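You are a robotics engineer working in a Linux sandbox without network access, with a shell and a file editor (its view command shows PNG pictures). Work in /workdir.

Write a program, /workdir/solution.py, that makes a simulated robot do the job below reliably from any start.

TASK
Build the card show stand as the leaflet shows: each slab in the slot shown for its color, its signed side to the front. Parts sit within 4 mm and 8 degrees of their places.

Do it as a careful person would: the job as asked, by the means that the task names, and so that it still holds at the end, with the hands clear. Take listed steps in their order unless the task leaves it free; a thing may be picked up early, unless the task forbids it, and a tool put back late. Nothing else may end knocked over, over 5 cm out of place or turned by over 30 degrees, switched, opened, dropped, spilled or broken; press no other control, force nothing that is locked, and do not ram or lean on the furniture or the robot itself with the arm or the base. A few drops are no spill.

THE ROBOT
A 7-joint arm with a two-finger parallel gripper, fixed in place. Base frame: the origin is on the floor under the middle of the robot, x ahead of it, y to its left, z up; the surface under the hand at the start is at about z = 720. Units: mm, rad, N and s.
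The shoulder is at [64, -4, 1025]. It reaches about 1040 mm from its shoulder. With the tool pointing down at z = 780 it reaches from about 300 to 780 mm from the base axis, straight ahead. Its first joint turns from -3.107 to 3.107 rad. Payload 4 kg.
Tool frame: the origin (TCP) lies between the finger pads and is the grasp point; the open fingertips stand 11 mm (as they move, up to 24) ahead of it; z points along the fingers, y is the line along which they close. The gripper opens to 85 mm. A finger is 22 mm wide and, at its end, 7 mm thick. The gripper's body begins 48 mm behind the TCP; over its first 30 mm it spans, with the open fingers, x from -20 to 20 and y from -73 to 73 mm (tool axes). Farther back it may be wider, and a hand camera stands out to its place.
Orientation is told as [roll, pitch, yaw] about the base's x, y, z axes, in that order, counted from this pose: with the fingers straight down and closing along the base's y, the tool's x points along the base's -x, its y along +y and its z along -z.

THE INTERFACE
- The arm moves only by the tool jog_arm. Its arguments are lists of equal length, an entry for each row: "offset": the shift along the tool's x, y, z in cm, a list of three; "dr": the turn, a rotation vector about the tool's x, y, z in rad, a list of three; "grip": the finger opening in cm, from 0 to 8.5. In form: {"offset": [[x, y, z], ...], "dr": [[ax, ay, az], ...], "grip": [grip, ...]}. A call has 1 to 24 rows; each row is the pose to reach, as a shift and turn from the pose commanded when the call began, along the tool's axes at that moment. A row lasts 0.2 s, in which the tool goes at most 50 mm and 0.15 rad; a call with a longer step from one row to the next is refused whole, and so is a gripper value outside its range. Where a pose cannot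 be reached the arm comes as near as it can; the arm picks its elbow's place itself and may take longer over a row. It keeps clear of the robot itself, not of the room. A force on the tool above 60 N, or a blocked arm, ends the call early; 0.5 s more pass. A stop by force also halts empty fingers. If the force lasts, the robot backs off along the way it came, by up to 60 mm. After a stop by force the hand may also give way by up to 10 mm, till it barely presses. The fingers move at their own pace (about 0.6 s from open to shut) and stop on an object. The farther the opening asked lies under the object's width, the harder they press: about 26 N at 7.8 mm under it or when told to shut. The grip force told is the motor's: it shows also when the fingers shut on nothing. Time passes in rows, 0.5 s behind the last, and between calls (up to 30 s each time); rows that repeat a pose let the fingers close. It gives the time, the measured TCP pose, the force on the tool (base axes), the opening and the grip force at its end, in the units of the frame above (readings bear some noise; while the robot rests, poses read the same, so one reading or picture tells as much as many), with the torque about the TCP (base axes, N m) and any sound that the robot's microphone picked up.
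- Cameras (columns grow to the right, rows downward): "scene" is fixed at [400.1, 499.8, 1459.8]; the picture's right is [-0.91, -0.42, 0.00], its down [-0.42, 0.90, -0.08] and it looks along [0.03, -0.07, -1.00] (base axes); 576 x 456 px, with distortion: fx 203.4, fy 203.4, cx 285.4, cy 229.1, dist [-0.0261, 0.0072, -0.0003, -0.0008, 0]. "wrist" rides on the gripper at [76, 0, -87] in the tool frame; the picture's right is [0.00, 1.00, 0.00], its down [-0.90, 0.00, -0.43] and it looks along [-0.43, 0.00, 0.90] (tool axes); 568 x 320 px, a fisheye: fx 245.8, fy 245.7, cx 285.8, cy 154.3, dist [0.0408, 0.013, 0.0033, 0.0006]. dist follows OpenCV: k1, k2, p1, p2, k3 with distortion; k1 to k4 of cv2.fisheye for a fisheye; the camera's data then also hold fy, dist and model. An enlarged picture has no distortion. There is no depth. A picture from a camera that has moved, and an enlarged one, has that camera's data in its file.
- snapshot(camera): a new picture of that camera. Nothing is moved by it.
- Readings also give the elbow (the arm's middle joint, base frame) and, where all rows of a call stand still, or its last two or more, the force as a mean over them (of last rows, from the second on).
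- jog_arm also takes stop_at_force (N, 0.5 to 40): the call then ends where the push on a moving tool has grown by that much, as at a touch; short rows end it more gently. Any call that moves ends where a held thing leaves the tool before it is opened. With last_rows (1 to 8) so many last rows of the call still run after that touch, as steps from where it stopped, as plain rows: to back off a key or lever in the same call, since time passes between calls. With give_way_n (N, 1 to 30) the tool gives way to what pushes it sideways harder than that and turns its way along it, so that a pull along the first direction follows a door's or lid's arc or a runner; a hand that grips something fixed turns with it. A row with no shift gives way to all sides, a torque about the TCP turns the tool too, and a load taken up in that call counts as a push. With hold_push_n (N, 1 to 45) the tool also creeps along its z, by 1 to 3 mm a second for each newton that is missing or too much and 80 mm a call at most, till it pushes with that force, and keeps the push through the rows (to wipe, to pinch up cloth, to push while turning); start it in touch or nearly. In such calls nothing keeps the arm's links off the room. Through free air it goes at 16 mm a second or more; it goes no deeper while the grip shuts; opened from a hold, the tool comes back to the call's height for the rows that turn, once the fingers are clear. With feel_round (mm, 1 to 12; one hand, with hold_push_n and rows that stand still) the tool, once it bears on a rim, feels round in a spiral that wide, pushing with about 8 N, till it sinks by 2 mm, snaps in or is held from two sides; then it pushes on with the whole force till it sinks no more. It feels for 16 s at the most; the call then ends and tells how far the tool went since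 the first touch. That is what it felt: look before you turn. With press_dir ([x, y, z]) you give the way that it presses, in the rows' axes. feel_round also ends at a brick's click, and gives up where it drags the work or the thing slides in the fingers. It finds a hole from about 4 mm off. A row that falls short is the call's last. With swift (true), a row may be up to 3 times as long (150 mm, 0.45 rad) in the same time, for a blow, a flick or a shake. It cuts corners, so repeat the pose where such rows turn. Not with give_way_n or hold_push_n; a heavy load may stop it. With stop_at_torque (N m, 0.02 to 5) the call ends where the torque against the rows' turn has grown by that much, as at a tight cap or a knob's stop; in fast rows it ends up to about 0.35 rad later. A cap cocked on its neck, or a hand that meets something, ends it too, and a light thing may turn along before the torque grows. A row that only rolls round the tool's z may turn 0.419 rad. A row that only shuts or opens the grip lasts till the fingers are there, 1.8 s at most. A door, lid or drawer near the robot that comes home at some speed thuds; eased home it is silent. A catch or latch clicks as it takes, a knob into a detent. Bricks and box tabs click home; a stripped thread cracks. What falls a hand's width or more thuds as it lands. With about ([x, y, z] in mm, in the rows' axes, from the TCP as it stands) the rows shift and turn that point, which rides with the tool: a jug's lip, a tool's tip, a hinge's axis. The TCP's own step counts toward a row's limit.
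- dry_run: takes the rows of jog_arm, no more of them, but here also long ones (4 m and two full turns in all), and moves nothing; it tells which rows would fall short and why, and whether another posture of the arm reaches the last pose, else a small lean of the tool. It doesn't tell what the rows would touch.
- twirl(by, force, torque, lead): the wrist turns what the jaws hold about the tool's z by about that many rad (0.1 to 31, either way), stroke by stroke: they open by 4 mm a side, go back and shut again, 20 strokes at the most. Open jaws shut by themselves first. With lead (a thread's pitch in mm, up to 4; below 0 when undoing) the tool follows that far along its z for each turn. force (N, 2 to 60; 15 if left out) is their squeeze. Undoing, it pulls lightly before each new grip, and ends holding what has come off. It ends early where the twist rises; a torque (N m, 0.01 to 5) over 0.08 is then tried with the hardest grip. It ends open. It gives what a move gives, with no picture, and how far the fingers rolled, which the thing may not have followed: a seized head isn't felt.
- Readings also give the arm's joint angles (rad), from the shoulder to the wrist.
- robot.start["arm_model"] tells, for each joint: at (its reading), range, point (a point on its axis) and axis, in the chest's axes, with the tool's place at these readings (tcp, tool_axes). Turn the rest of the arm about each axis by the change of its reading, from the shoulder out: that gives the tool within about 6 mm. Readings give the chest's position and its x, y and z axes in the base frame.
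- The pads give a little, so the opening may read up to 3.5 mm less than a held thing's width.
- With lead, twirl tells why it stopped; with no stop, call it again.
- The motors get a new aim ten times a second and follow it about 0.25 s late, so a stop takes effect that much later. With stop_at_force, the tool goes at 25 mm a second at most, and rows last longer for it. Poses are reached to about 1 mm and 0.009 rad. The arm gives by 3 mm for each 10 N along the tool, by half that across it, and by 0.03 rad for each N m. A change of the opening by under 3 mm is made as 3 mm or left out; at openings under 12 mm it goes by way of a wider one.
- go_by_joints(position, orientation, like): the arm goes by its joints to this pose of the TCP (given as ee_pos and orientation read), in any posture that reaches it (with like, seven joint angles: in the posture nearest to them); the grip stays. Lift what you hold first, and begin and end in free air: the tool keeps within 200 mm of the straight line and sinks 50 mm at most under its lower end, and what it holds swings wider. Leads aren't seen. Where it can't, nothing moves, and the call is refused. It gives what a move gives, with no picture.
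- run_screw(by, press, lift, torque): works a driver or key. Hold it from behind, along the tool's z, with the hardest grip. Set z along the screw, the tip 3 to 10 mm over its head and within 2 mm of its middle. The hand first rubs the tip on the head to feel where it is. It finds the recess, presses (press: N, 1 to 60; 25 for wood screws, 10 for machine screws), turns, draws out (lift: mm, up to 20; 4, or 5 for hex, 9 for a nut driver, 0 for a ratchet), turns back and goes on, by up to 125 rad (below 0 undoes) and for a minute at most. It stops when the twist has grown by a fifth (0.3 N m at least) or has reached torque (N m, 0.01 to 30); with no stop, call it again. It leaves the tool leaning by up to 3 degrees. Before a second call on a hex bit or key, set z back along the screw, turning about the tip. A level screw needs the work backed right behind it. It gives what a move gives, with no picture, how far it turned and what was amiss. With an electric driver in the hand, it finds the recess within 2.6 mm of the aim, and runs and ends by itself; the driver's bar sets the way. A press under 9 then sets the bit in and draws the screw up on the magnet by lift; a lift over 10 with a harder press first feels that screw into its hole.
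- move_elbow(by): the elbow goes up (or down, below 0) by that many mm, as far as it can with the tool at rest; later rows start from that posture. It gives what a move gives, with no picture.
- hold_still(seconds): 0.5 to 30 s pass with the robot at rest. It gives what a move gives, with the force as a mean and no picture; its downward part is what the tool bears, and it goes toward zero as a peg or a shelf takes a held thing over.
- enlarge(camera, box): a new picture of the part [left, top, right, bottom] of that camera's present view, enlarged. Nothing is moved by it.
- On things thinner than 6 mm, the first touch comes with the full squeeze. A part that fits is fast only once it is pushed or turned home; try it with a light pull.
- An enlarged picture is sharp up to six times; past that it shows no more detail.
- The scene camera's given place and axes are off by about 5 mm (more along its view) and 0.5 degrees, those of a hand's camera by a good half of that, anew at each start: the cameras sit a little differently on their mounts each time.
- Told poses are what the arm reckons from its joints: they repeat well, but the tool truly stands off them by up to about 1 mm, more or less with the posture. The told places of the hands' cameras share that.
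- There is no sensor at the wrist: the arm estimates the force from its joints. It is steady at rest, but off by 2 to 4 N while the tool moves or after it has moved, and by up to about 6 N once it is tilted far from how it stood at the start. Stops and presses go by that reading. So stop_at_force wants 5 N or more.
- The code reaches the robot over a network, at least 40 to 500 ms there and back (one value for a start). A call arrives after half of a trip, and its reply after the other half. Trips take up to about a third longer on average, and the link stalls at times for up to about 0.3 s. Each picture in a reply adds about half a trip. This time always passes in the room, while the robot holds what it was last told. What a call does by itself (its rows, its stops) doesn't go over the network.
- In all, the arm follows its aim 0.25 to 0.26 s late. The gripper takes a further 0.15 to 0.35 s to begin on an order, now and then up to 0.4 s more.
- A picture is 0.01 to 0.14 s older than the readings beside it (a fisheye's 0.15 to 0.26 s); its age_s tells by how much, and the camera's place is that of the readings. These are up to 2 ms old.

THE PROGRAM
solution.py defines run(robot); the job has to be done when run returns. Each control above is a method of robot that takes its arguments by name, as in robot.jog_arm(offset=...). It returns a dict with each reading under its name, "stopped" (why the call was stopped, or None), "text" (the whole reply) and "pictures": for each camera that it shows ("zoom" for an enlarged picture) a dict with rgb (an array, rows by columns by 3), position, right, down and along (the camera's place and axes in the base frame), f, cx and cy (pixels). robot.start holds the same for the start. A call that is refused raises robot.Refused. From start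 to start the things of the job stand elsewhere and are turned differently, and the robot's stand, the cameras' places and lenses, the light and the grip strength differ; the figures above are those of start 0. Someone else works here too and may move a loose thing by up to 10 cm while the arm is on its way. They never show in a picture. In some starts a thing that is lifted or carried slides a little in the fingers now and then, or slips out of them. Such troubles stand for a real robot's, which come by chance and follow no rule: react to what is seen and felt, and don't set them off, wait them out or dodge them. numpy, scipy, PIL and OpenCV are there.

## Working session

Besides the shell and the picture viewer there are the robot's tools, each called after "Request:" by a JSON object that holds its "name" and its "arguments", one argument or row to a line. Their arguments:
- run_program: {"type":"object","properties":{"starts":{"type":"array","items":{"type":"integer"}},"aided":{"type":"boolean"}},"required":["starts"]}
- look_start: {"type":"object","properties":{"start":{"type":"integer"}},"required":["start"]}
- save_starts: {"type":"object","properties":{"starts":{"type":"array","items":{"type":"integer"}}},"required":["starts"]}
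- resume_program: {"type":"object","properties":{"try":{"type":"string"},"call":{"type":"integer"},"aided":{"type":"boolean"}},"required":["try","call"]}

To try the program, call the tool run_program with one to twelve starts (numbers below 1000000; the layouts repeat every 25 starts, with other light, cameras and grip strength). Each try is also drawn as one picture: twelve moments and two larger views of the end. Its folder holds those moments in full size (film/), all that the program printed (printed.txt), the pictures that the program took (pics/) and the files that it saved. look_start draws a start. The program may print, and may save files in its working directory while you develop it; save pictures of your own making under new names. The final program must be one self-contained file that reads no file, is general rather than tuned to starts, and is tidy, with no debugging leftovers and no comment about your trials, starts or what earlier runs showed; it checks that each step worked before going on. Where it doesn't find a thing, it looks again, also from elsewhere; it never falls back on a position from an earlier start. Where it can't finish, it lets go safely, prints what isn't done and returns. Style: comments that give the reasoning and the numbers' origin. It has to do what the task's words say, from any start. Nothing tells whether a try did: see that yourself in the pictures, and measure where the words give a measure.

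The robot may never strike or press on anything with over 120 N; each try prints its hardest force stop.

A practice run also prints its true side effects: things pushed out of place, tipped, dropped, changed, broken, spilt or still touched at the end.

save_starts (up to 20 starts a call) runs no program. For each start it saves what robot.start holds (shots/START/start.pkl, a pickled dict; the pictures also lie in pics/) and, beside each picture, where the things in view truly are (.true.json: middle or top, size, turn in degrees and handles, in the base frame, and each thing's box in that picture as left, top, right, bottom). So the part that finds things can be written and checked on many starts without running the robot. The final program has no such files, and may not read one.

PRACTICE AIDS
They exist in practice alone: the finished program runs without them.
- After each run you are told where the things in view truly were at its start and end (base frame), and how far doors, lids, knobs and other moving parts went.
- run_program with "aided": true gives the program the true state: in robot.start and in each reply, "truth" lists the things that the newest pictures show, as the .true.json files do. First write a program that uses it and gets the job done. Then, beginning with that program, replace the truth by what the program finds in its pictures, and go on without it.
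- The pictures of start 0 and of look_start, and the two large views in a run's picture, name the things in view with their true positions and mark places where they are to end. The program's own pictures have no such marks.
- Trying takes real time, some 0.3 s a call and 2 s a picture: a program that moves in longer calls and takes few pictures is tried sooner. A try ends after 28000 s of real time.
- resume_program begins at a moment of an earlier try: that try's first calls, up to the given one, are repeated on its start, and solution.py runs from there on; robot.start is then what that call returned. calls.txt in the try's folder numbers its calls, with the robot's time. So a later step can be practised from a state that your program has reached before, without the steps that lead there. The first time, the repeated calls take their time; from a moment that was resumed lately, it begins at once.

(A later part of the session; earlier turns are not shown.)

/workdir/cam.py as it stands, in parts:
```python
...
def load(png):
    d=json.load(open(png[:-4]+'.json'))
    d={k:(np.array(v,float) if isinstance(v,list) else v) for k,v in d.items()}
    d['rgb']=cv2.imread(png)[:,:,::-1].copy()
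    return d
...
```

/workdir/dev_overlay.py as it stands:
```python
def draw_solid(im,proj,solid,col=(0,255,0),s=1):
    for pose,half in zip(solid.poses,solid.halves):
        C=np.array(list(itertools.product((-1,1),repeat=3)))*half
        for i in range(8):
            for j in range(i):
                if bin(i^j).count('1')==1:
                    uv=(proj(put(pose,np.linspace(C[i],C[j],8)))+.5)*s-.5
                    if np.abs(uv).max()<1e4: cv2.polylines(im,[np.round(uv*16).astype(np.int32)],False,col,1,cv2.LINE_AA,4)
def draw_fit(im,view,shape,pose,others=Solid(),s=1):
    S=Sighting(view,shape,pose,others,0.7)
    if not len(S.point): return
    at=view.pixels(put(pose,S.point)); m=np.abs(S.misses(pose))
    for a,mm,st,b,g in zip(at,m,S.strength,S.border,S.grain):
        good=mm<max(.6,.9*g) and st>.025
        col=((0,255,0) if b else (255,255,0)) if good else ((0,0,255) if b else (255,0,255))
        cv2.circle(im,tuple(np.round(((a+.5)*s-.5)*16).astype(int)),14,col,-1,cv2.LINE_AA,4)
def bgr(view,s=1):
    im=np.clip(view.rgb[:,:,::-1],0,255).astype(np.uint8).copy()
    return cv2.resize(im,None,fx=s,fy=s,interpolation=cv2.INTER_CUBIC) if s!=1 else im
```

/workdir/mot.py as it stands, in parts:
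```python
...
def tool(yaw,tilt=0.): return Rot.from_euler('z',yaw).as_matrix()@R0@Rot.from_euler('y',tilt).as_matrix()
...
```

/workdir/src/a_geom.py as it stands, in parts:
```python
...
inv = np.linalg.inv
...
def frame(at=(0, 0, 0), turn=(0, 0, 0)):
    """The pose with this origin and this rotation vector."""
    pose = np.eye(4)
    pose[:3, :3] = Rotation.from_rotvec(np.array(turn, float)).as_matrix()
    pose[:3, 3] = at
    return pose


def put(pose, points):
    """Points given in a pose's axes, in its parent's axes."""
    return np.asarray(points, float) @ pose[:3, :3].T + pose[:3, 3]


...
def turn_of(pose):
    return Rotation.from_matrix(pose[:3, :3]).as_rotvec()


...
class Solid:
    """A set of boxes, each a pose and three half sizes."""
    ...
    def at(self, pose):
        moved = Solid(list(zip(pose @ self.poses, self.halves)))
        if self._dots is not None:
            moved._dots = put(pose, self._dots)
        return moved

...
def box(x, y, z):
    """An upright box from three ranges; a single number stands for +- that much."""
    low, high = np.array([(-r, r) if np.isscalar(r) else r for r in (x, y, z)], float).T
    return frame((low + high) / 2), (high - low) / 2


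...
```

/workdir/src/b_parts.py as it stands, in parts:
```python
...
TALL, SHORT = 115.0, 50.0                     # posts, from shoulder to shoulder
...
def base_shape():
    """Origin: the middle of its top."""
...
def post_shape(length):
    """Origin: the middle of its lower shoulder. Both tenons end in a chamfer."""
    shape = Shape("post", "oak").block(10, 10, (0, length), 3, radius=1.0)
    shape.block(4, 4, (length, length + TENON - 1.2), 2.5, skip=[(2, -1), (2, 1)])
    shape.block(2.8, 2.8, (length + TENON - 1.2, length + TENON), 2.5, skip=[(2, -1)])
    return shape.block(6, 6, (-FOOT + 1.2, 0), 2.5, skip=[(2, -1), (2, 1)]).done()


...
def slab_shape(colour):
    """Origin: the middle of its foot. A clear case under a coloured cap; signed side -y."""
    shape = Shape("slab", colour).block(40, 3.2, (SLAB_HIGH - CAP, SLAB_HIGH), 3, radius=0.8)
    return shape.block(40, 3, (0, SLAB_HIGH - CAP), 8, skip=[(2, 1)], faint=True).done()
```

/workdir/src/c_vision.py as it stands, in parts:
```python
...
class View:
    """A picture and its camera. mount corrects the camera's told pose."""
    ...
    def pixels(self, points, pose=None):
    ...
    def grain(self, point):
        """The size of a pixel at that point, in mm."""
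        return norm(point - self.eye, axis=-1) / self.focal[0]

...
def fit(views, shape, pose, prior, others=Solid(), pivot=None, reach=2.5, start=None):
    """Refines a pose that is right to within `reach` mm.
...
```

View /workdir/start0/pics/000_scene.png

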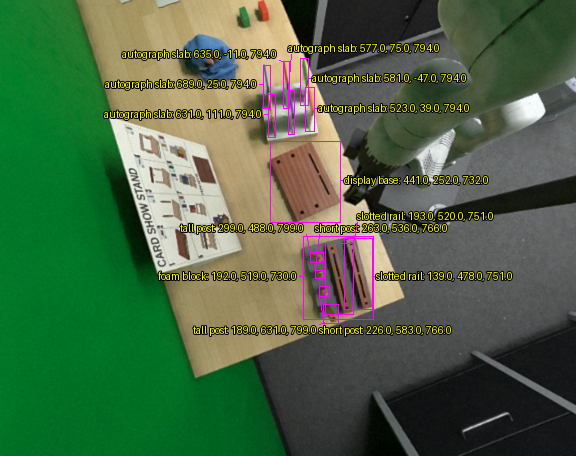

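```bash
cd /workdir; cat truthsum.py; python3 truthsum.py; ls runs/006_start0/pics runs/007_start0/pics pics; python3 -c "
import pickle
d=pickle.load(open('shots/0/start.pkl','rb'))
for k,v in d.items():
    if k!='pictures': print(k,v if k!='text' else '')
"
```

```text
import json,pickle,numpy as np,sys,glob
for s in sorted(int(x.split('/')[1]) for x in glob.glob('shots/*')):
    d=pickle.load(open(f'shots/{s}/start.pkl','rb'))
    T={}
    for c in ['scene','wrist']:
        for t in json.load(open(f'shots/{s}/pics/000_{c}.true.json'))['things']:
            T[(t['name'],tuple(t['centre']))]=t
    print('START',s,d['ee_pos'],d['orientation'],d['chest position'],np.round(d['joint angles'],2), 'cam',d['pictures']['scene']['position'],d['pictures']['scene']['f'],d['pictures']['scene']['rgb'].shape,d['pictures']['wrist']['f'])
    for t in T.values():
        if t['name'] not in ('autograph slab','short post','tall post','slotted rail'): print('   ',t['name'],t['centre'],t.get('size'),t.get('yaw'),t.get('foot_top_z'))
    print('    slabs',[(t['centre'][:2],t['yaw']) for t in T.values() if t['name']=='autograph slab'])
    print('    posts',[(t['centre'],t['size'][2]) for t in T.values() if 'post' in t['name']])
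    print('    rails',[(t['centre'],t['yaw'],t['size']) for t in T.values() if 'rail' in t['name']])
START 0 [325.6, 298.8, 1043.9] [0.0, 0.0, 0.0] [-0.0, 0.0, 1024.9] [ 0.75  0.23 -0.11  1.6   0.03  1.31  2.27] cam [ 400.1  499.8 1459.8] 203.4 (456, 576, 3) 245.8
    display base [441.0, 252.0, 732.0] [250.0, 170.0, 24.0] -41.0 [720.0, 744.0]
    foam block [192.0, 519.0, 730.0] [256.0, 190.0, 20.0] -52.0 [720.0, 740.0]
    slabs [([635.0, -11.0], -56.0), ([631.0, 111.0], 124.0), ([581.0, -47.0], 124.0), ([689.0, 25.0], -56.0), ([523.0, 39.0], -56.0), ([577.0, 75.0], -56.0)]
    posts [([263.0, 536.0, 766.0], 83.0), ([226.0, 583.0, 766.0], 83.0), ([299.0, 488.0, 799.0], 148.0), ([189.0, 631.0, 799.0], 148.0)]
    rails [([139.0, 478.0, 751.0], -52.0, [238.0, 30.0, 22.0]), ([193.0, 520.0, 751.0], -52.0, [238.0, 30.0, 22.0])]
START 1 [543.3, -19.8, 992.8] [0.0, -0.002, 0.0] [0.0, 0.0, 1024.7] [ 0.44  0.52  0.78  1.46 -0.37  1.31 -2.77] cam [ 221.   499.2 1460. ] 201.2 (456, 576, 3) 245.8
    display base [390.0, 351.0, 732.0] [250.0, 170.0, 24.0] 118.0 [720.0, 744.0]
    sorting block [553.0, 90.0, 734.0] [210.0, 190.0, 28.0] -43.0 [720.0, 748.0]
    red price sign [806.0, -255.0, 737.0] [54.0, 26.0, 34.0] -45.0 [720.0, 754.0]
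    blue t-shirt [908.0, 30.0, 752.0] None None None
    slabs [([591.0, 55.0], -43.0), ([559.0, 173.0], 137.0), ([546.0, 7.0], 137.0), ([635.0, 102.0], -43.0), ([471.0, 78.0], -43.0), ([515.0, 126.0], -43.0)]
    posts [([199.0, 616.0, 766.0], 83.0), ([155.0, 657.0, 766.0], 83.0), ([242.0, 574.0, 799.0], 148.0), ([112.0, 699.0, 799.0], 148.0)]
    rails [([85.0, 540.0, 751.0], -44.0, [238.0, 30.0, 22.0]), ([132.0, 590.0, 751.0], -44.0, [238.0, 30.0, 22.0])]
START 2 [325.2, 357.1, 988.6] [0.0, 0.0, 0.002] [-0.1, 0.1, 1024.6] [ 0.85  0.38 -0.11  1.58  0.04  1.18  2.17] cam [ 399.9  648.5 1460.2] 308.4 (456, 576, 3) 245.8
    display base [431.0, 270.0, 732.0] [250.0, 170.0, 24.0] 141.0 [720.0, 744.0]
    foam block [252.0, 502.0, 730.0] [256.0, 190.0, 20.0] -41.0 [720.0, 740.0]
    slabs [([739.0, 6.0], -41.0), ([703.0, 124.0], 139.0), ([696.0, -43.0], 139.0), ([782.0, 55.0], -41.0), ([618.0, 26.0], -41.0), ([661.0, 75.0], -41.0)]
    posts [([318.0, 532.0, 766.0], 83.0), ([273.0, 572.0, 766.0], 83.0), ([363.0, 492.0, 799.0], 148.0), ([228.0, 611.0, 799.0], 148.0)]
    rails [([208.0, 452.0, 751.0], -41.0, [238.0, 30.0, 22.0]), ([253.0, 503.0, 751.0], -41.0, [238.0, 30.0, 22.0])]
START 3 [539.6, -68.3, 1016.6] [0.0, -0.002, 0.0] [-0.1, 0.1, 1024.4] [ 0.33  0.51  0.77  1.4  -0.35  1.37 -2.69] cam [  62.2  503.9 1288.2] 201.2 (456, 576, 3) 245.8
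    display base [411.0, 347.0, 732.0] [250.0, 170.0, 24.0] -159.0 [720.0, 744.0]
    sorting block [652.0, 41.0, 734.0] [210.0, 190.0, 28.0] -53.0 [720.0, 748.0]
    slabs [([683.0, 0.0], -53.0), ([672.0, 122.0], 127.0), ([632.0, -40.0], 127.0), ([735.0, 39.0], -53.0), ([568.0, 43.0], -53.0), ([620.0, 82.0], -53.0)]
    posts [([274.0, 612.0, 766.0], 83.0), ([234.0, 657.0, 766.0], 83.0), ([314.0, 568.0, 799.0], 148.0), ([194.0, 702.0, 799.0], 148.0)]
    rails [([155.0, 546.0, 751.0], -48.0, [238.0, 30.0, 22.0]), ([205.0, 591.0, 751.0], -48.0, [238.0, 30.0, 22.0])]
START 4 [354.2, 293.8, 1024.1] [0.0, -0.002, 0.0] [0.0, 0.0, 1024.8] [ 0.74  0.28 -0.06  1.6   0.02  1.26  2.34] cam [ 221.7  649.2 1300.3] 205.2 (456, 576, 3) 245.8
    display base [515.0, 371.0, 732.0] [250.0, 170.0, 24.0] 78.0 [720.0, 744.0]
    foam block [282.0, 623.0, 730.0] [256.0, 190.0, 20.0] -40.0 [720.0, 740.0]
    slabs [([779.0, 87.0], -41.0), ([743.0, 205.0], 139.0), ([736.0, 38.0], 139.0), ([821.0, 136.0], -41.0), ([658.0, 107.0], -41.0), ([700.0, 156.0], -41.0)]
    posts [([347.0, 655.0, 766.0], 83.0), ([301.0, 693.0, 766.0], 83.0), ([393.0, 616.0, 799.0], 148.0), ([255.0, 731.0, 799.0], 148.0)]
    rails [([239.0, 572.0, 751.0], -40.0, [238.0, 30.0, 22.0]), ([282.0, 624.0, 751.0], -40.0, [238.0, 30.0, 22.0])]
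START 5 [476.7, 260.7, 1002.7] [0.0, 0.0, 0.0] [-0.0, -0.2, 1025.0] [ 0.34  0.5  -0.35  1.38  0.17  1.3   2.44] cam [  51.9  499.9 1300.3] 234.6 (456, 576, 3) 245.8
    display base [455.0, 338.0, 732.0] [250.0, 170.0, 24.0] 163.0 [720.0, 744.0]
    sorting block [648.0, 80.0, 734.0] [210.0, 190.0, 28.0] -42.0 [720.0, 748.0]
    slabs [([687.0, 45.0], -42.0), ([653.0, 163.0], 138.0), ([644.0, -4.0], 138.0), ([731.0, 93.0], -42.0), ([566.0, 66.0], -42.0), ([610.0, 114.0], -42.0)]
    posts [([279.0, 594.0, 766.0], 83.0), ([236.0, 635.0, 766.0], 83.0), ([323.0, 553.0, 799.0], 148.0), ([192.0, 676.0, 799.0], 148.0)]
    rails [([167.0, 517.0, 751.0], -43.0, [238.0, 30.0, 22.0]), ([213.0, 567.0, 751.0], -43.0, [238.0, 30.0, 22.0])]
START 6 [470.3, 272.3, 1022.7] [0.0, 0.0, 0.002] [-0.0, 0.1, 1024.9] [ 0.41  0.48 -0.28  1.33  0.13  1.35  2.45] cam [ 399.9  648.6 1300.1] 201.2 (456, 576, 3) 245.8
    display base [442.0, 325.0, 732.0] [250.0, 170.0, 24.0] 138.0 [720.0, 744.0]
    sorting block [668.0, 124.0, 734.0] [210.0, 190.0, 28.0] -68.0 [720.0, 748.0]
    slabs [([688.0, 76.0], -68.0), ([708.0, 197.0], 112.0), ([628.0, 51.0], 112.0), ([748.0, 101.0], -68.0), ([588.0, 147.0], -68.0), ([648.0, 172.0], -68.0)]
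    posts [([304.0, 631.0, 766.0], 83.0), ([253.0, 662.0, 766.0], 83.0), ([355.0, 599.0, 799.0], 148.0), ([202.0, 694.0, 799.0], 148.0)]
    rails [([208.0, 534.0, 751.0], -32.0, [238.0, 30.0, 22.0]), ([244.0, 591.0, 751.0], -32.0, [238.0, 30.0, 22.0])]
START 7 [511.0, 184.0, 982.1] [-0.002, 0.0, 0.0] [0.1, 0.0, 1024.8] [-0.03  0.57 -0.69  1.43  0.37  1.28  2.45] cam [  52.5  500.8 1300.9] 236.8 (456, 576, 3) 245.8
    display base [556.0, 391.0, 732.0] [250.0, 170.0, 24.0] -34.0 [720.0, 744.0]
    sorting block [704.0, 152.0, 734.0] [210.0, 190.0, 28.0] -39.0 [720.0, 748.0]
    slabs [([745.0, 119.0], -39.0), ([704.0, 235.0], 141.0), ([704.0, 69.0], 141.0), ([785.0, 170.0], -39.0), ([623.0, 134.0], -39.0), ([664.0, 184.0], -39.0)]
    posts [([362.0, 630.0, 766.0], 83.0), ([316.0, 669.0, 766.0], 83.0), ([407.0, 591.0, 799.0], 148.0), ([270.0, 707.0, 799.0], 148.0)]
    rails [([253.0, 548.0, 751.0], -40.0, [238.0, 30.0, 22.0]), ([297.0, 600.0, 751.0], -40.0, [238.0, 30.0, 22.0])]
START 8 [191.7, 417.8, 1009.1] [0.0, -0.002, 0.002] [-0.1, 0.1, 1024.9] [ 1.21  0.35 -0.08  1.56  0.03  1.24  1.85] cam [ 399.5  499.6 1299.9] 201.2 (456, 576, 3) 245.8
    display base [445.0, 320.0, 732.0] [250.0, 170.0, 24.0] -147.0 [720.0, 744.0]
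    foam block [204.0, 580.0, 730.0] [256.0, 190.0, 20.0] -49.0 [720.0, 740.0]
    slabs [([677.0, 37.0], -42.0), ([642.0, 154.0], 138.0), ([633.0, -12.0], 138.0), ([720.0, 85.0], -42.0), ([556.0, 57.0], -42.0), ([599.0, 105.0], -42.0)]
    posts [([274.0, 600.0, 766.0], 83.0), ([235.0, 646.0, 766.0], 83.0), ([313.0, 555.0, 799.0], 148.0), ([196.0, 691.0, 799.0], 148.0)]
    rails [([153.0, 536.0, 751.0], -49.0, [238.0, 30.0, 22.0]), ([205.0, 581.0, 751.0], -49.0, [238.0, 30.0, 22.0])]
START 9 [144.1, 436.9, 977.3] [0.002, 0.0, 0.0] [-0.1, 0.0, 1024.8] [ 1.38  0.38 -0.    1.61  0.    1.15  1.76] cam [ 399.2  648.9 1300. ] 230.1 (456, 576, 3) 245.8
    display base [439.0, 334.0, 732.0] [250.0, 170.0, 24.0] -61.0 [720.0, 744.0]
    foam block [209.0, 580.0, 730.0] [256.0, 190.0, 20.0] -49.0 [720.0, 740.0]
    slabs [([666.0, 11.0], -65.0), ([682.0, 133.0], 115.0), ([607.0, -16.0], 115.0), ([725.0, 39.0], -65.0), ([564.0, 79.0], -65.0), ([623.0, 106.0], -65.0)]
    posts [([278.0, 600.0, 766.0], 83.0), ([239.0, 646.0, 766.0], 83.0), ([317.0, 555.0, 799.0], 148.0), ([200.0, 691.0, 799.0], 148.0)]
    rails [([158.0, 537.0, 751.0], -49.0, [238.0, 30.0, 22.0]), ([209.0, 581.0, 751.0], -49.0, [238.0, 30.0, 22.0])]
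START 10 [247.8, 411.0, 979.8] [0.0, 0.0, 0.0] [-0.2, 0.2, 1024.8] [ 1.13  0.4  -0.01  1.58  0.    1.17  2.  ] cam [ 399.8  499.2 1459.9] 253.2 (456, 576, 3) 245.8
    display base [437.0, 305.0, 732.0] [250.0, 170.0, 24.0] -42.0 [720.0, 744.0]
    foam block [204.0, 569.0, 730.0] [256.0, 190.0, 20.0] -48.0 [720.0, 740.0]
    slabs [([685.0, 60.0], -39.0), ([646.0, 177.0], 141.0), ([644.0, 10.0], 141.0), ([726.0, 111.0], -39.0), ([563.0, 76.0], -39.0), ([605.0, 127.0], -39.0)]
    posts [([273.0, 591.0, 766.0], 83.0), ([233.0, 636.0, 766.0], 83.0), ([313.0, 546.0, 799.0], 148.0), ([193.0, 680.0, 799.0], 148.0)]
    rails [([154.0, 524.0, 751.0], -48.0, [238.0, 30.0, 22.0]), ([204.0, 570.0, 751.0], -48.0, [238.0, 30.0, 22.0])]
START 11 [81.9, 452.6, 1007.0] [-0.002, 0.002, 0.0] [0.1, 0.1, 1024.9] [ 1.48  0.38 -0.06  1.51  0.02  1.25  1.6 ] cam [ 399.4  498.9 1460. ] 260.3 (456, 576, 3) 245.8
    display base [424.0, 350.0, 732.0] [250.0, 170.0, 24.0] -99.0 [720.0, 744.0]
    foam block [211.0, 567.0, 730.0] [256.0, 190.0, 20.0] -48.0 [720.0, 740.0]
    slabs [([624.0, 52.0], -46.0), ([598.0, 172.0], 134.0), ([577.0, 7.0], 134.0), ([671.0, 97.0], -46.0), ([505.0, 82.0], -46.0), ([552.0, 127.0], -46.0)]
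    posts [([280.0, 588.0, 766.0], 83.0), ([240.0, 633.0, 766.0], 83.0), ([320.0, 544.0, 799.0], 148.0), ([200.0, 678.0, 799.0], 148.0)]
    rails [([161.0, 522.0, 751.0], -48.0, [238.0, 30.0, 22.0]), ([212.0, 567.0, 751.0], -48.0, [238.0, 30.0, 22.0])]
pics:
a.png
m.png
o0.png
o1.png
o10.png
o11.png
o2.png
o3.png
o4.png
o5.png
o6.png
o7.png
o8.png
o9.png
t0.png
t1.png
t2.png
t3.png
t4.png
t5.png

runs/006_start0/pics:
000_scene.json
000_scene.png
000_wrist.json
000_wrist.png
004_wrist.json
004_wrist.png
005_zoom.json
005_zoom.png
009_wrist.json
009_wrist.png
010_zoom.json
010_zoom.png
014_wrist.json
014_wrist.png
015_zoom.json
015_zoom.png
018_wrist.json
018_wrist.png
019_zoom.json
019_zoom.png
023_wrist.json
023_wrist.png
024_zoom.json
024_zoom.png
028_wrist.json
028_wrist.png
029_zoom.json
029_zoom.png
033_wrist.json
033_wrist.png
034_zoom.json
034_zoom.png
039_wrist.json
039_wrist.png
040_zoom.json
040_zoom.png
044_wrist.json
044_wrist.png
045_zoom.json
045_zoom.png
049_wrist.json
049_wrist.png
050_zoom.json
050_zoom.png
054_wrist.json
054_wrist.png
055_zoom.json
055_zoom.png
060_wrist.json
060_wrist.png
061_zoom.json
061_zoom.png
065_wrist.json
065_wrist.png
066_zoom.json
066_zoom.png

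runs/007_start0/pics:
000_scene.json
000_scene.png
000_wrist.json
000_wrist.png
008_zoom.json
008_zoom.png
013_zoom.json
013_zoom.png
016_zoom.json
016_zoom.png
021_zoom.json
021_zoom.png
028_zoom.json
028_zoom.png
030_zoom.json
030_zoom.png
033_zoom.json
033_zoom.png
039_zoom.json
039_zoom.png
046_zoom.json
046_zoom.png
050_zoom.json
050_zoom.png
054_zoom.json
054_zoom.png
059_zoom.json
059_zoom.png
066_zoom.json
066_zoom.png
068_zoom.json
068_zoom.png
069_zoom.json
069_zoom.png
073_zoom.json
073_zoom.png
079_zoom.json
079_zoom.png
stopped None
text 
time 0.0
ee_pos [325.6, 298.8, 1043.9]
orientation [0.0, 0.0, 0.0]
force [0.0, 0.0, 0.0]
torque [0.0, 0.0, 0.0]
width 85.2
grasp_force 0.1
joint angles [0.754, 0.234, -0.112, 1.599, 0.026, 1.311, 2.274]
elbow [134.1, 62.0, 1434.0]
chest position [-0.0, 0.0, 1024.9]
chest axes [[1.0, 0.0, 0.0], [0.0, 1.0, 0.0], [0.0, 0.0, 1.0]]
arm_model {'at': [0.75328, 0.2344, -0.111, 1.59837, 0.02653, 1.31057, 2.27364], 'range': [[-3.05433, 3.05433], [-2.19911, 2.19911], [-3.05433, 3.05433], [0.03491, 2.53073], [-3.05433, 3.05433], [-2.04204, 2.04204], [-3.05433, 3.05433]], 'point': [[60.0, 0.0, -128.4], [63.7, -3.9, 0.0], [103.7, 24.8, 204.6], [134.5, 62.4, 409.4], [259.8, 220.3, 355.9], [325.8, 298.5, 328.6], [325.7, 298.6, 161.2]], 'axis': [[0.0, 0.0, 1.0], [-0.684, 0.7295, 0.0], [-0.1694, -0.1589, -0.9727], [-0.7584, 0.6512, 0.0257], [-0.6245, -0.7374, 0.2575], [-0.7631, 0.6463, 0.0001], [0.0001, 0.0001, 1.0]], 'slides': [False, False, False, False, False, False, False], 'tcp': [325.7, 298.6, 19.1], 'tool_axes': [[-1.0, -0.0002, 0.0001], [-0.0002, 1.0, -0.0001], [-0.0001, -0.0001, -1.0]]}
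```

```bash
cd /workdir; cat montage.py; python3 montage.py pics/m.png 4 runs/007_start0/pics/0{08,13,16,21,28,30,39,46,50,54,66,68}_zoom.png; python3 -c "
import cv2
a=cv2.imread('pics/m.png');print(a.shape);cv2.imwrite('pics/m.png',cv2.resize(a,None,fx=.7,fy=.7,interpolation=cv2.INTER_AREA))"
```

```text
import sys, cv2, numpy as np
out=sys.argv[1]; cols=int(sys.argv[2]); fs=sys.argv[3:]
ims=[cv2.imread(f) for f in fs]
h=max(i.shape[0] for i in ims); w=max(i.shape[1] for i in ims)
rows=(len(ims)+cols-1)//cols
M=np.zeros((rows*h,cols*w,3),np.uint8)
for k,i in enumerate(ims):
    M[k//cols*h:k//cols*h+i.shape[0],k%cols*w:k%cols*w+i.shape[1]]=i
cv2.imwrite(out,M)
(1704, 2304, 3)
```

View /workdir/pics/m.png

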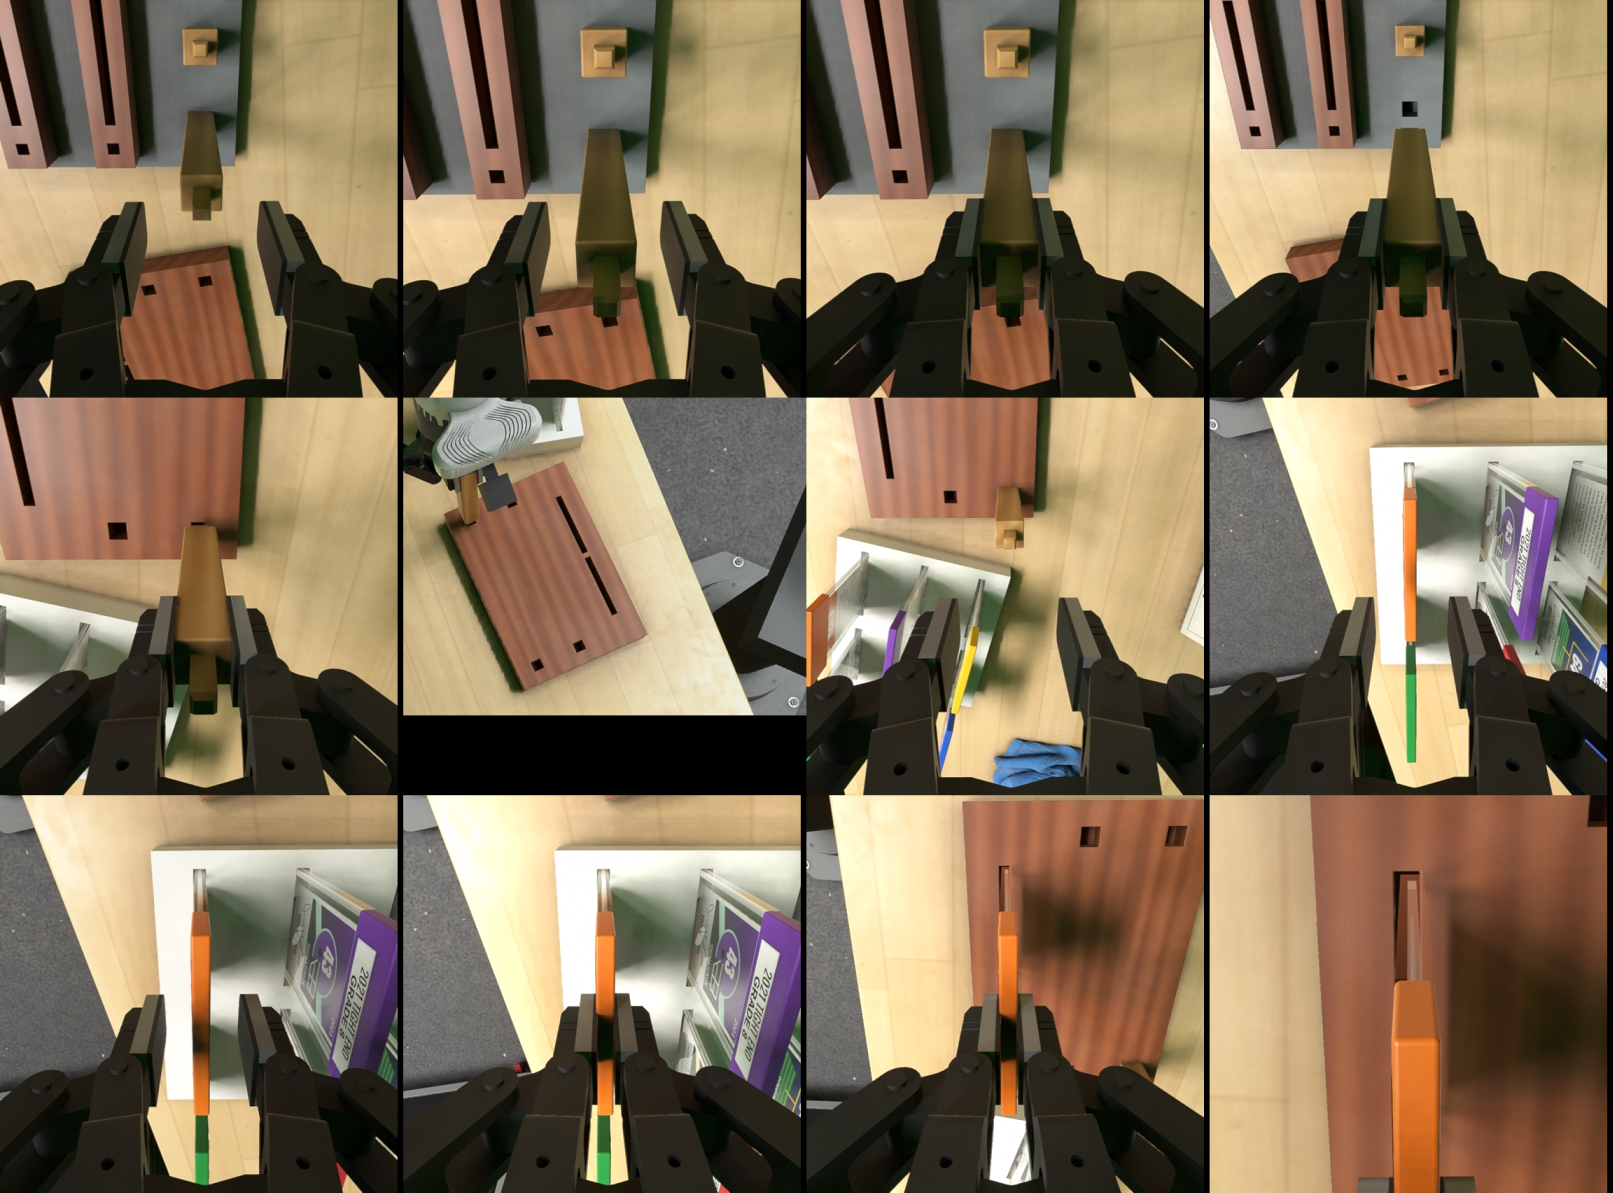

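```bash
cd /workdir; df -h . | tail -1; cat cal0.py | head -40; cat > t3.py <<'E'
for f in ['src/a_geom.py','src/b_parts.py','src/c_vision.py','dev_overlay.py']: exec(open(f).read())
import pickle,json,time
np.set_printoptions(precision=3,suppress=True,linewidth=150)
L=pickle.load(open('runs/007_start0/log.pkl','rb'))
for i,(r,z) in enumerate(L):
    p=z['pictures']['zoom']; print(i,r['ee_pos'],r['orientation'],r['width'],p['f'],p['cx'],p['cy'],list(p.keys()) if i==0 else '')
print(np.load('cal0.npy')[:12])
E
python3 t3.py
```

```text
/dev/vda        252G  1.6G   80G   2% /
from cam import *
import pickle
from scipy.optimize import least_squares
from scipy.spatial.transform import Rotation as Rot
from scipy.ndimage import map_coordinates, gaussian_filter1d
L=pickle.load(open('runs/006_start0/log.pkl','rb'))
Z=[r['pictures']['zoom'] for r in L if 'zoom' in r['pictures']]
def corr(p,c,e=np.zeros(3)):
    q=dict(p); A=axes(p).T; U,_,V=np.linalg.svd(A); A=U@V
    q['position']=p['position']+A@c[:3]+e; A=A@Rot.from_rotvec(c[3:6]).as_matrix()
    q['right'],q['down'],q['along']=A.T; return q
def rect(cx,cy,w,h,z,step):
    c=np.array([[cx-w/2,cy-h/2,z],[cx+w/2,cy-h/2,z],[cx+w/2,cy+h/2,z],[cx-w/2,cy+h/2,z]])
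    P=[];N=[]
    for i in range(4):
        a,b=c[i],c[(i+1)%4]; n=step[i%2]
        d=(b-a)/np.linalg.norm(b-a)
        for t in np.linspace(.2,.8,n) if n<6 else np.linspace(.05,.95,n): P.append(a+(b-a)*t);N.append([d[1],-d[0],0])
    return np.array(P),np.array(N)
def model(d):
    hx,hy,hs,sx,sy,sl,sw,W,H=d
    R=[rect(s*hx,y,hs,hs,0,(4,4)) for s in(-1,1) for y in (0,hy)]+[rect(s*sx,-sy,sl,sw,0,(14,3)) for s in(-1,1)]+[rect(0,0,W,H,0,(20,16))]
    return np.vstack([r[0] for r in R]),np.vstack([r[1] for r in R])
def edges(p,P,N,rng):
    uv=project(p,P); T=np.cross(N,[0,0,1]); t=project(p,P+T)-uv; t/=np.linalg.norm(t,axis=1,keepdims=True); n=np.c_[t[:,1],-t[:,0]]
    n*=np.sign(((project(p,P+N)-uv)*n).sum(1))[:,None]
    s=np.arange(-rng-2,rng+2.01,.25); g=p['rgb'][:,:,0].astype(float)
    prof=np.mean([map_coordinates(g,[uv[:,1,None]+n[:,1,None]*s+k*t[:,1,None],uv[:,0,None]+n[:,0,None]*s+k*t[:,0,None]],order=1,cval=np.nan) for k in(-1,0,1)],0)
    G=np.nan_to_num(gaussian_filter1d(prof,2.5,axis=1,order=1)[:,8:-8]*4); s=s[8:-8]
    i=np.clip(G.argmax(1),1,len(s)-2); r=np.arange(len(i)); a,b,c=G[r,i-1],G[r,i],G[r,i+1]
    o=s[i]+np.clip(.5*(a-c)/(a-2*b+c-1e-9),-1,1)*.25
    return uv+n*o[:,None],n,(b>10)&(abs(o)<rng-.3)
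V=Z[:7]
x=np.r_[np.zeros(6),441,252,744,np.radians(-41),103,58,13,44,58,82,8,250,170,np.zeros(21)]
def world(x):
    P,N=model(x[10:19]); R=Rot.from_euler('z',x[9]).as_matrix(); return P@R.T+x[6:9],N@R.T
for rng in [8,5,3,2,2]:
    P,N=world(x); E=[]
    for k,p in enumerate(V):
        q=corr(p,x[:6],x[19+3*k:22+3*k]); e,n,ok=edges(q,P,N,rng)
0 [298.4, 488.8, 900.3] [0.002, 0.005, -0.911] 45.2 465.1 283.2 243.2 ['position', 'right', 'down', 'along', 'f', 'cx', 'cy', 'age_s', 'rgb']
1 [298.7, 488.3, 850.3] [0.002, -0.003, -0.913] 45.2 465.1 283.2 243.2 
2 [298.7, 488.3, 850.4] [0.002, -0.003, -0.913] 20.0 465.1 283.2 243.2 
3 [298.9, 487.9, 939.6] [-0.002, 0.005, -0.911] 20.0 465.1 283.2 243.2 
4 [556.5, 228.3, 873.9] [0.0, 0.002, -0.71] 20.0 465.1 283.2 243.2 
5 [556.1, 228.8, 854.4] [0.0, 0.0, -0.721] 20.0 465.1 283.2 243.2 
6 [554.0, 228.1, 984.3] [0.0, 0.0, -0.712] 40.0 465.1 283.2 243.2 
7 [522.9, 39.1, 920.0] [-0.002, 0.007, -0.979] 30.0 465.1 283.2 243.2 
8 [523.0, 39.5, 868.6] [-0.002, -0.003, -0.979] 30.0 465.1 283.2 243.2 
9 [523.1, 39.4, 868.6] [-0.002, -0.003, -0.97] 6.5 465.1 283.2 243.2 
10 [522.7, 39.2, 1029.8] [0.0, 0.005, -0.979] 6.5 465.1 283.2 243.2 
11 [369.3, 237.9, 890.0] [0.007, 0.0, -0.716] 6.5 465.1 283.2 243.2 
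12 [369.3, 237.9, 890.0] [0.007, -0.001, -0.716] 6.5 1113.6 283.0 450.1 
13 [368.6, 238.0, 871.8] [-0.002, 0.0, -0.717] 6.5 465.1 283.2 243.2 
14 [368.2, 236.3, 993.6] [-0.002, 0.0, -0.717] 14.8 465.1 283.2 243.2 
[ -0.788   1.943  -0.986   0.001  -0.003   0.004 439.931 252.423 744.047  -0.715 103.081  57.966]
```

```bash
cd /workdir; cat > t3.py <<'E'
for f in ['src/a_geom.py','src/b_parts.py','src/c_vision.py','dev_overlay.py']: exec(open(f).read())
import pickle,json,time
np.set_printoptions(precision=3,suppress=True,linewidth=150)
L=pickle.load(open('runs/007_start0/log.pkl','rb'))
c=np.load('cal0.npy'); M=frame(c[:3],c[3:6]); B=frame(c[6:9],Z*c[9])
def toolof(r): return frame(r['ee_pos'],Rotation.from_euler('xyz',r['orientation']).as_rotvec())@frame(turn=Y*np.pi)
V=[View(z['pictures']['zoom'],M,toolof(r),r['width']) for r,z in L]
post=post_shape(TALL); base=base_shape(); slab=slab_shape('orange')
ims=[]
def show(v,items):
    im=bgr(v)
    for sh,p,o in items: draw_fit(im,v,sh,p,o)
    ims.append(im)
def rep(n,T,q,t): print(n,T[:3,3],turn_of(T),round(q,2),'%.2fs'%(time.time()-t))
foam=Solid([box(30,30,(-20,0))])
P=frame((299,488,740),Z*-.912)
for i in (0,1,2):
    t=time.time(); p,q=fit([V[i]],post,P,[3,3,.5,.005,.005,.05],foam.at(P),pivot=np.zeros(3)); rep('post%d'%i,p,q,t)
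    if i==0: show(V[0],[(post,p,foam.at(P))]); P0=p
H=inv(V[2].tool)@P0; print('held',H[:3,3],turn_of(H))
for i in (3,4,5):
    t=time.time(); p,q=fit([V[i]],post,V[i].tool@H,[2,.5,2,.005,.03,.005],pivot=np.array([0,0,110.])); rep('held%d'%i,inv(V[i].tool@H)@p,q,t)
    if i==4:
        b,q=fit([V[i]],base,B,[2,2,.5,.002,.002,.02],post.solid.at(p)); rep('base',inv(B)@b,q,t); print(put(inv(b),p[:3,3]))
        show(V[i],[(post,p,Solid()),(base,b,post.solid.at(p))])
S=frame((523,39,726),Z*-.979)
for i in (7,8,9):
    t=time.time(); p,q=fit([V[i]],slab,S,[3,3,.5,.005,.005,.05],pivot=np.zeros(3)); rep('slab%d'%i,p,q,t)
    if i==7: show(V[i],[(slab,p,Solid())])
H=inv(V[9].tool)@p
for ii in ([10],[11],[11,12],[13]):
    i=ii[0]
    t=time.time(); p,q=fit([V[k] for k in ii],slab,V[i].tool@H,[2,.5,2,.005,.03,.005],pivot=np.array([0,0,126.])); rep('held%s'%ii,inv(V[i].tool@H)@p,q,t)
    if ii==[11,12]:
        b,q=fit([V[i]],base,B,[2,2,.5,.002,.002,.02],slab.solid.at(p)); rep('base',inv(B)@b,q,t); print(put(inv(b),p[:3,3]))
        show(V[11],[(slab,p,Solid()),(base,b,slab.solid.at(p))]); show(V[12],[(slab,p,Solid()),(base,b,slab.solid.at(p))])
cv2.imwrite('pics/m.png',np.vstack([np.hstack(ims[:3]),np.hstack(ims[3:]+[0*ims[0]])]))
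E
python3 t3.py
```

```text
post0 [299.673 487.377 739.422] [ 0.001 -0.007 -0.919] 0.89 0.04s
post1 [299.613 487.233 739.613] [ 0.002 -0.005 -0.91 ] 0.95 0.03s
post2 [299.587 487.017 739.449] [ 0.001 -0.004 -0.918] 0.94 0.03s
held [ -0.992  -0.017 110.982] [-0.009  3.139 -0.003]
held3 [ 0.655 -0.444  0.578] [-0.001 -0.008  0.001] 0.9 0.03s
held4 [1.131 0.082 0.238] [ 0.001 -0.009  0.   ] 0.87 0.03s
base [ 0.259 -0.382 -0.057] [-0.  0.  0.] 0.99 0.04s
[105.498  58.621  19.176]
held5 [-0.385  0.228 -1.048] [0.001 0.015 0.   ] 0.96 0.03s
slab7 [522.453  38.494 726.025] [-0.002 -0.004 -0.983] 1.0 0.02s
slab8 [522.416  39.077 726.095] [ 0.001 -0.    -0.978] 1.0 0.03s
slab9 [522.54   39.004 726.087] [ 0.001 -0.    -0.975] 1.0 0.02s
held[10] [-0.526 -0.009 -0.188] [ 0.002  0.001 -0.001] 1.0 0.02s
held[11] [ 0.094 -0.239 -0.548] [-0.003 -0.002  0.001] 1.0 0.02s
held[11, 12] [-0.01  -0.288 -0.508] [-0.004 -0.001 -0.   ] 1.0 0.04s
base [-0.048  0.181  0.03 ] [ 0. -0. -0.] 1.0 0.05s
[-44.187 -57.143   2.935]
held[13] [ 0.431  0.112 -0.292] [-0.    -0.003 -0.001] 1.0 0.03s
```

View /workdir/pics/m.png

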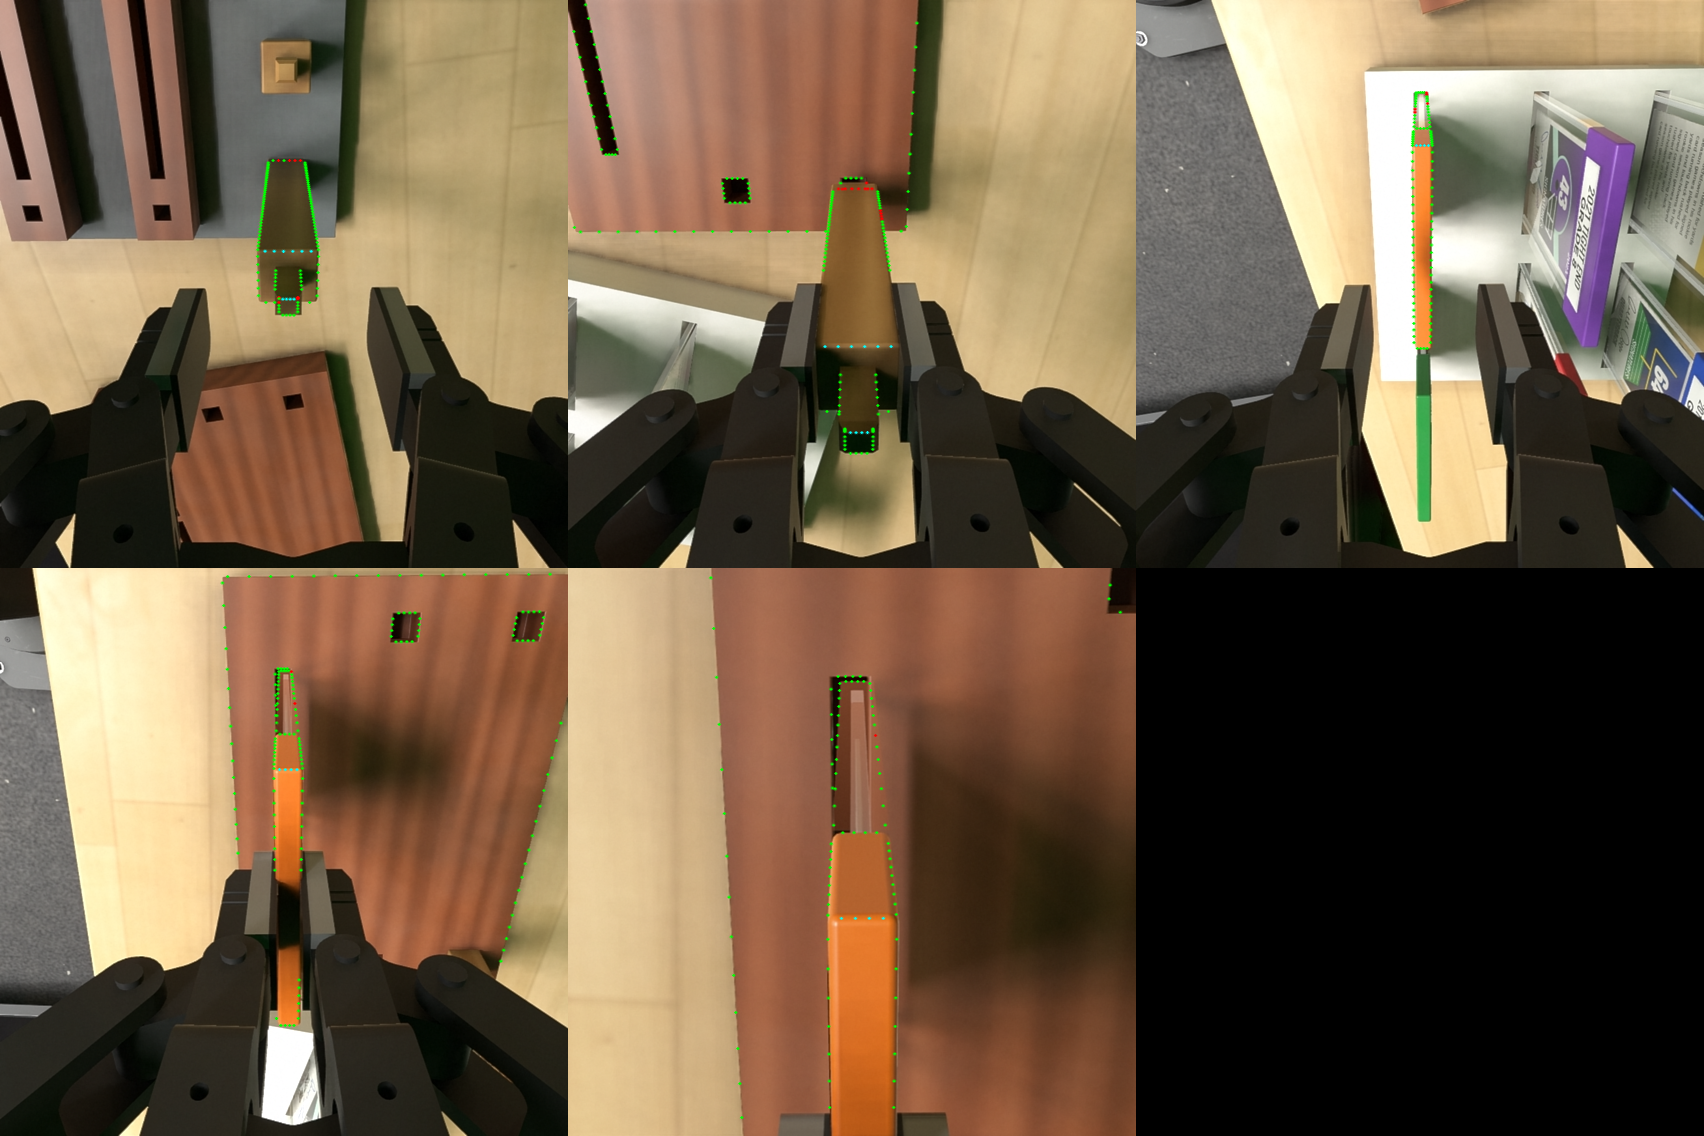

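```bash
cd /workdir; cat > t4.py <<'E'
exec(open('t3.py').read().split("foam=Solid")[0])
L6=pickle.load(open('runs/006_start0/log.pkl','rb'))
Z6=[r['pictures']['zoom'] for r in L6 if 'zoom' in r['pictures']]
V6=[View(z,M) for z in Z6]
P=frame((299.2,487.5,740),Z*-.912); PS=frame((262.14,535.93,740),Z*-.912)
def crop(v,pt,half,out=400,solids=()):
    uv=v.pixels(pt); r=half/v.grain(pt); s=out/(2*r)
    A=np.array([[s,0,out/2-s*uv[0]],[0,s,out/2-s*uv[1]]])
    im=cv2.warpAffine(np.clip((v.rgb[:,:,::-1]/255)**.6*255,0,255).astype(np.uint8),A,(out,out),flags=cv2.INTER_CUBIC)
    for so in solids: draw_solid(im,lambda p:v.pixels(p)@A[:,:2].T+A[:,2],so)
    return im
ims=[]
for i,v in enumerate(V6[7:]):
    print(i+7,v.eye,v.focal,v.pixels(P[:3,3]),v.pixels(PS[:3,3]))
ims=[crop(V[1],put(P,[0,0,0]),20),crop(V[1],put(P,[0,0,120]),22),crop(V[3],put(V[3].tool@frame((-.5,0,110.4),Y*np.pi),[0,0,0]),20),crop(V[1],put(PS,[0,0,55]),20)]
for v in V6[7:11]: ims.append(crop(v,put(PS,[0,0,35]),45))
cv2.imwrite('pics/m.png',np.vstack([np.hstack(ims[:4]),np.hstack(ims[4:8])]))
E
python3 t4.py
```

```text
7 [ 201.572  529.197 1113.675] [426.9 426.9] [400.286 281.236] [330.261 275.406]
8 [  98.811  634.465 1080.123] [426.9 426.9] [357.221 425.341] [362.723 368.98 ]
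9 [102.165 410.849 993.553] [1036.6 1036.6] [103.601 224.536] [298.616 225.696]
10 [ 255.158  544.32  1070.866] [1036.6 1036.6] [290.866 484.807] [292.75  295.367]
11 [ 533.689  138.056 1123.326] [426.9 426.9] [  284.326 -1063.154] [  272.484 -1501.061]
12 [ 711.464  105.116 1092.933] [426.9 426.9] [-336.632  310.552] [-402.71   314.776]
```

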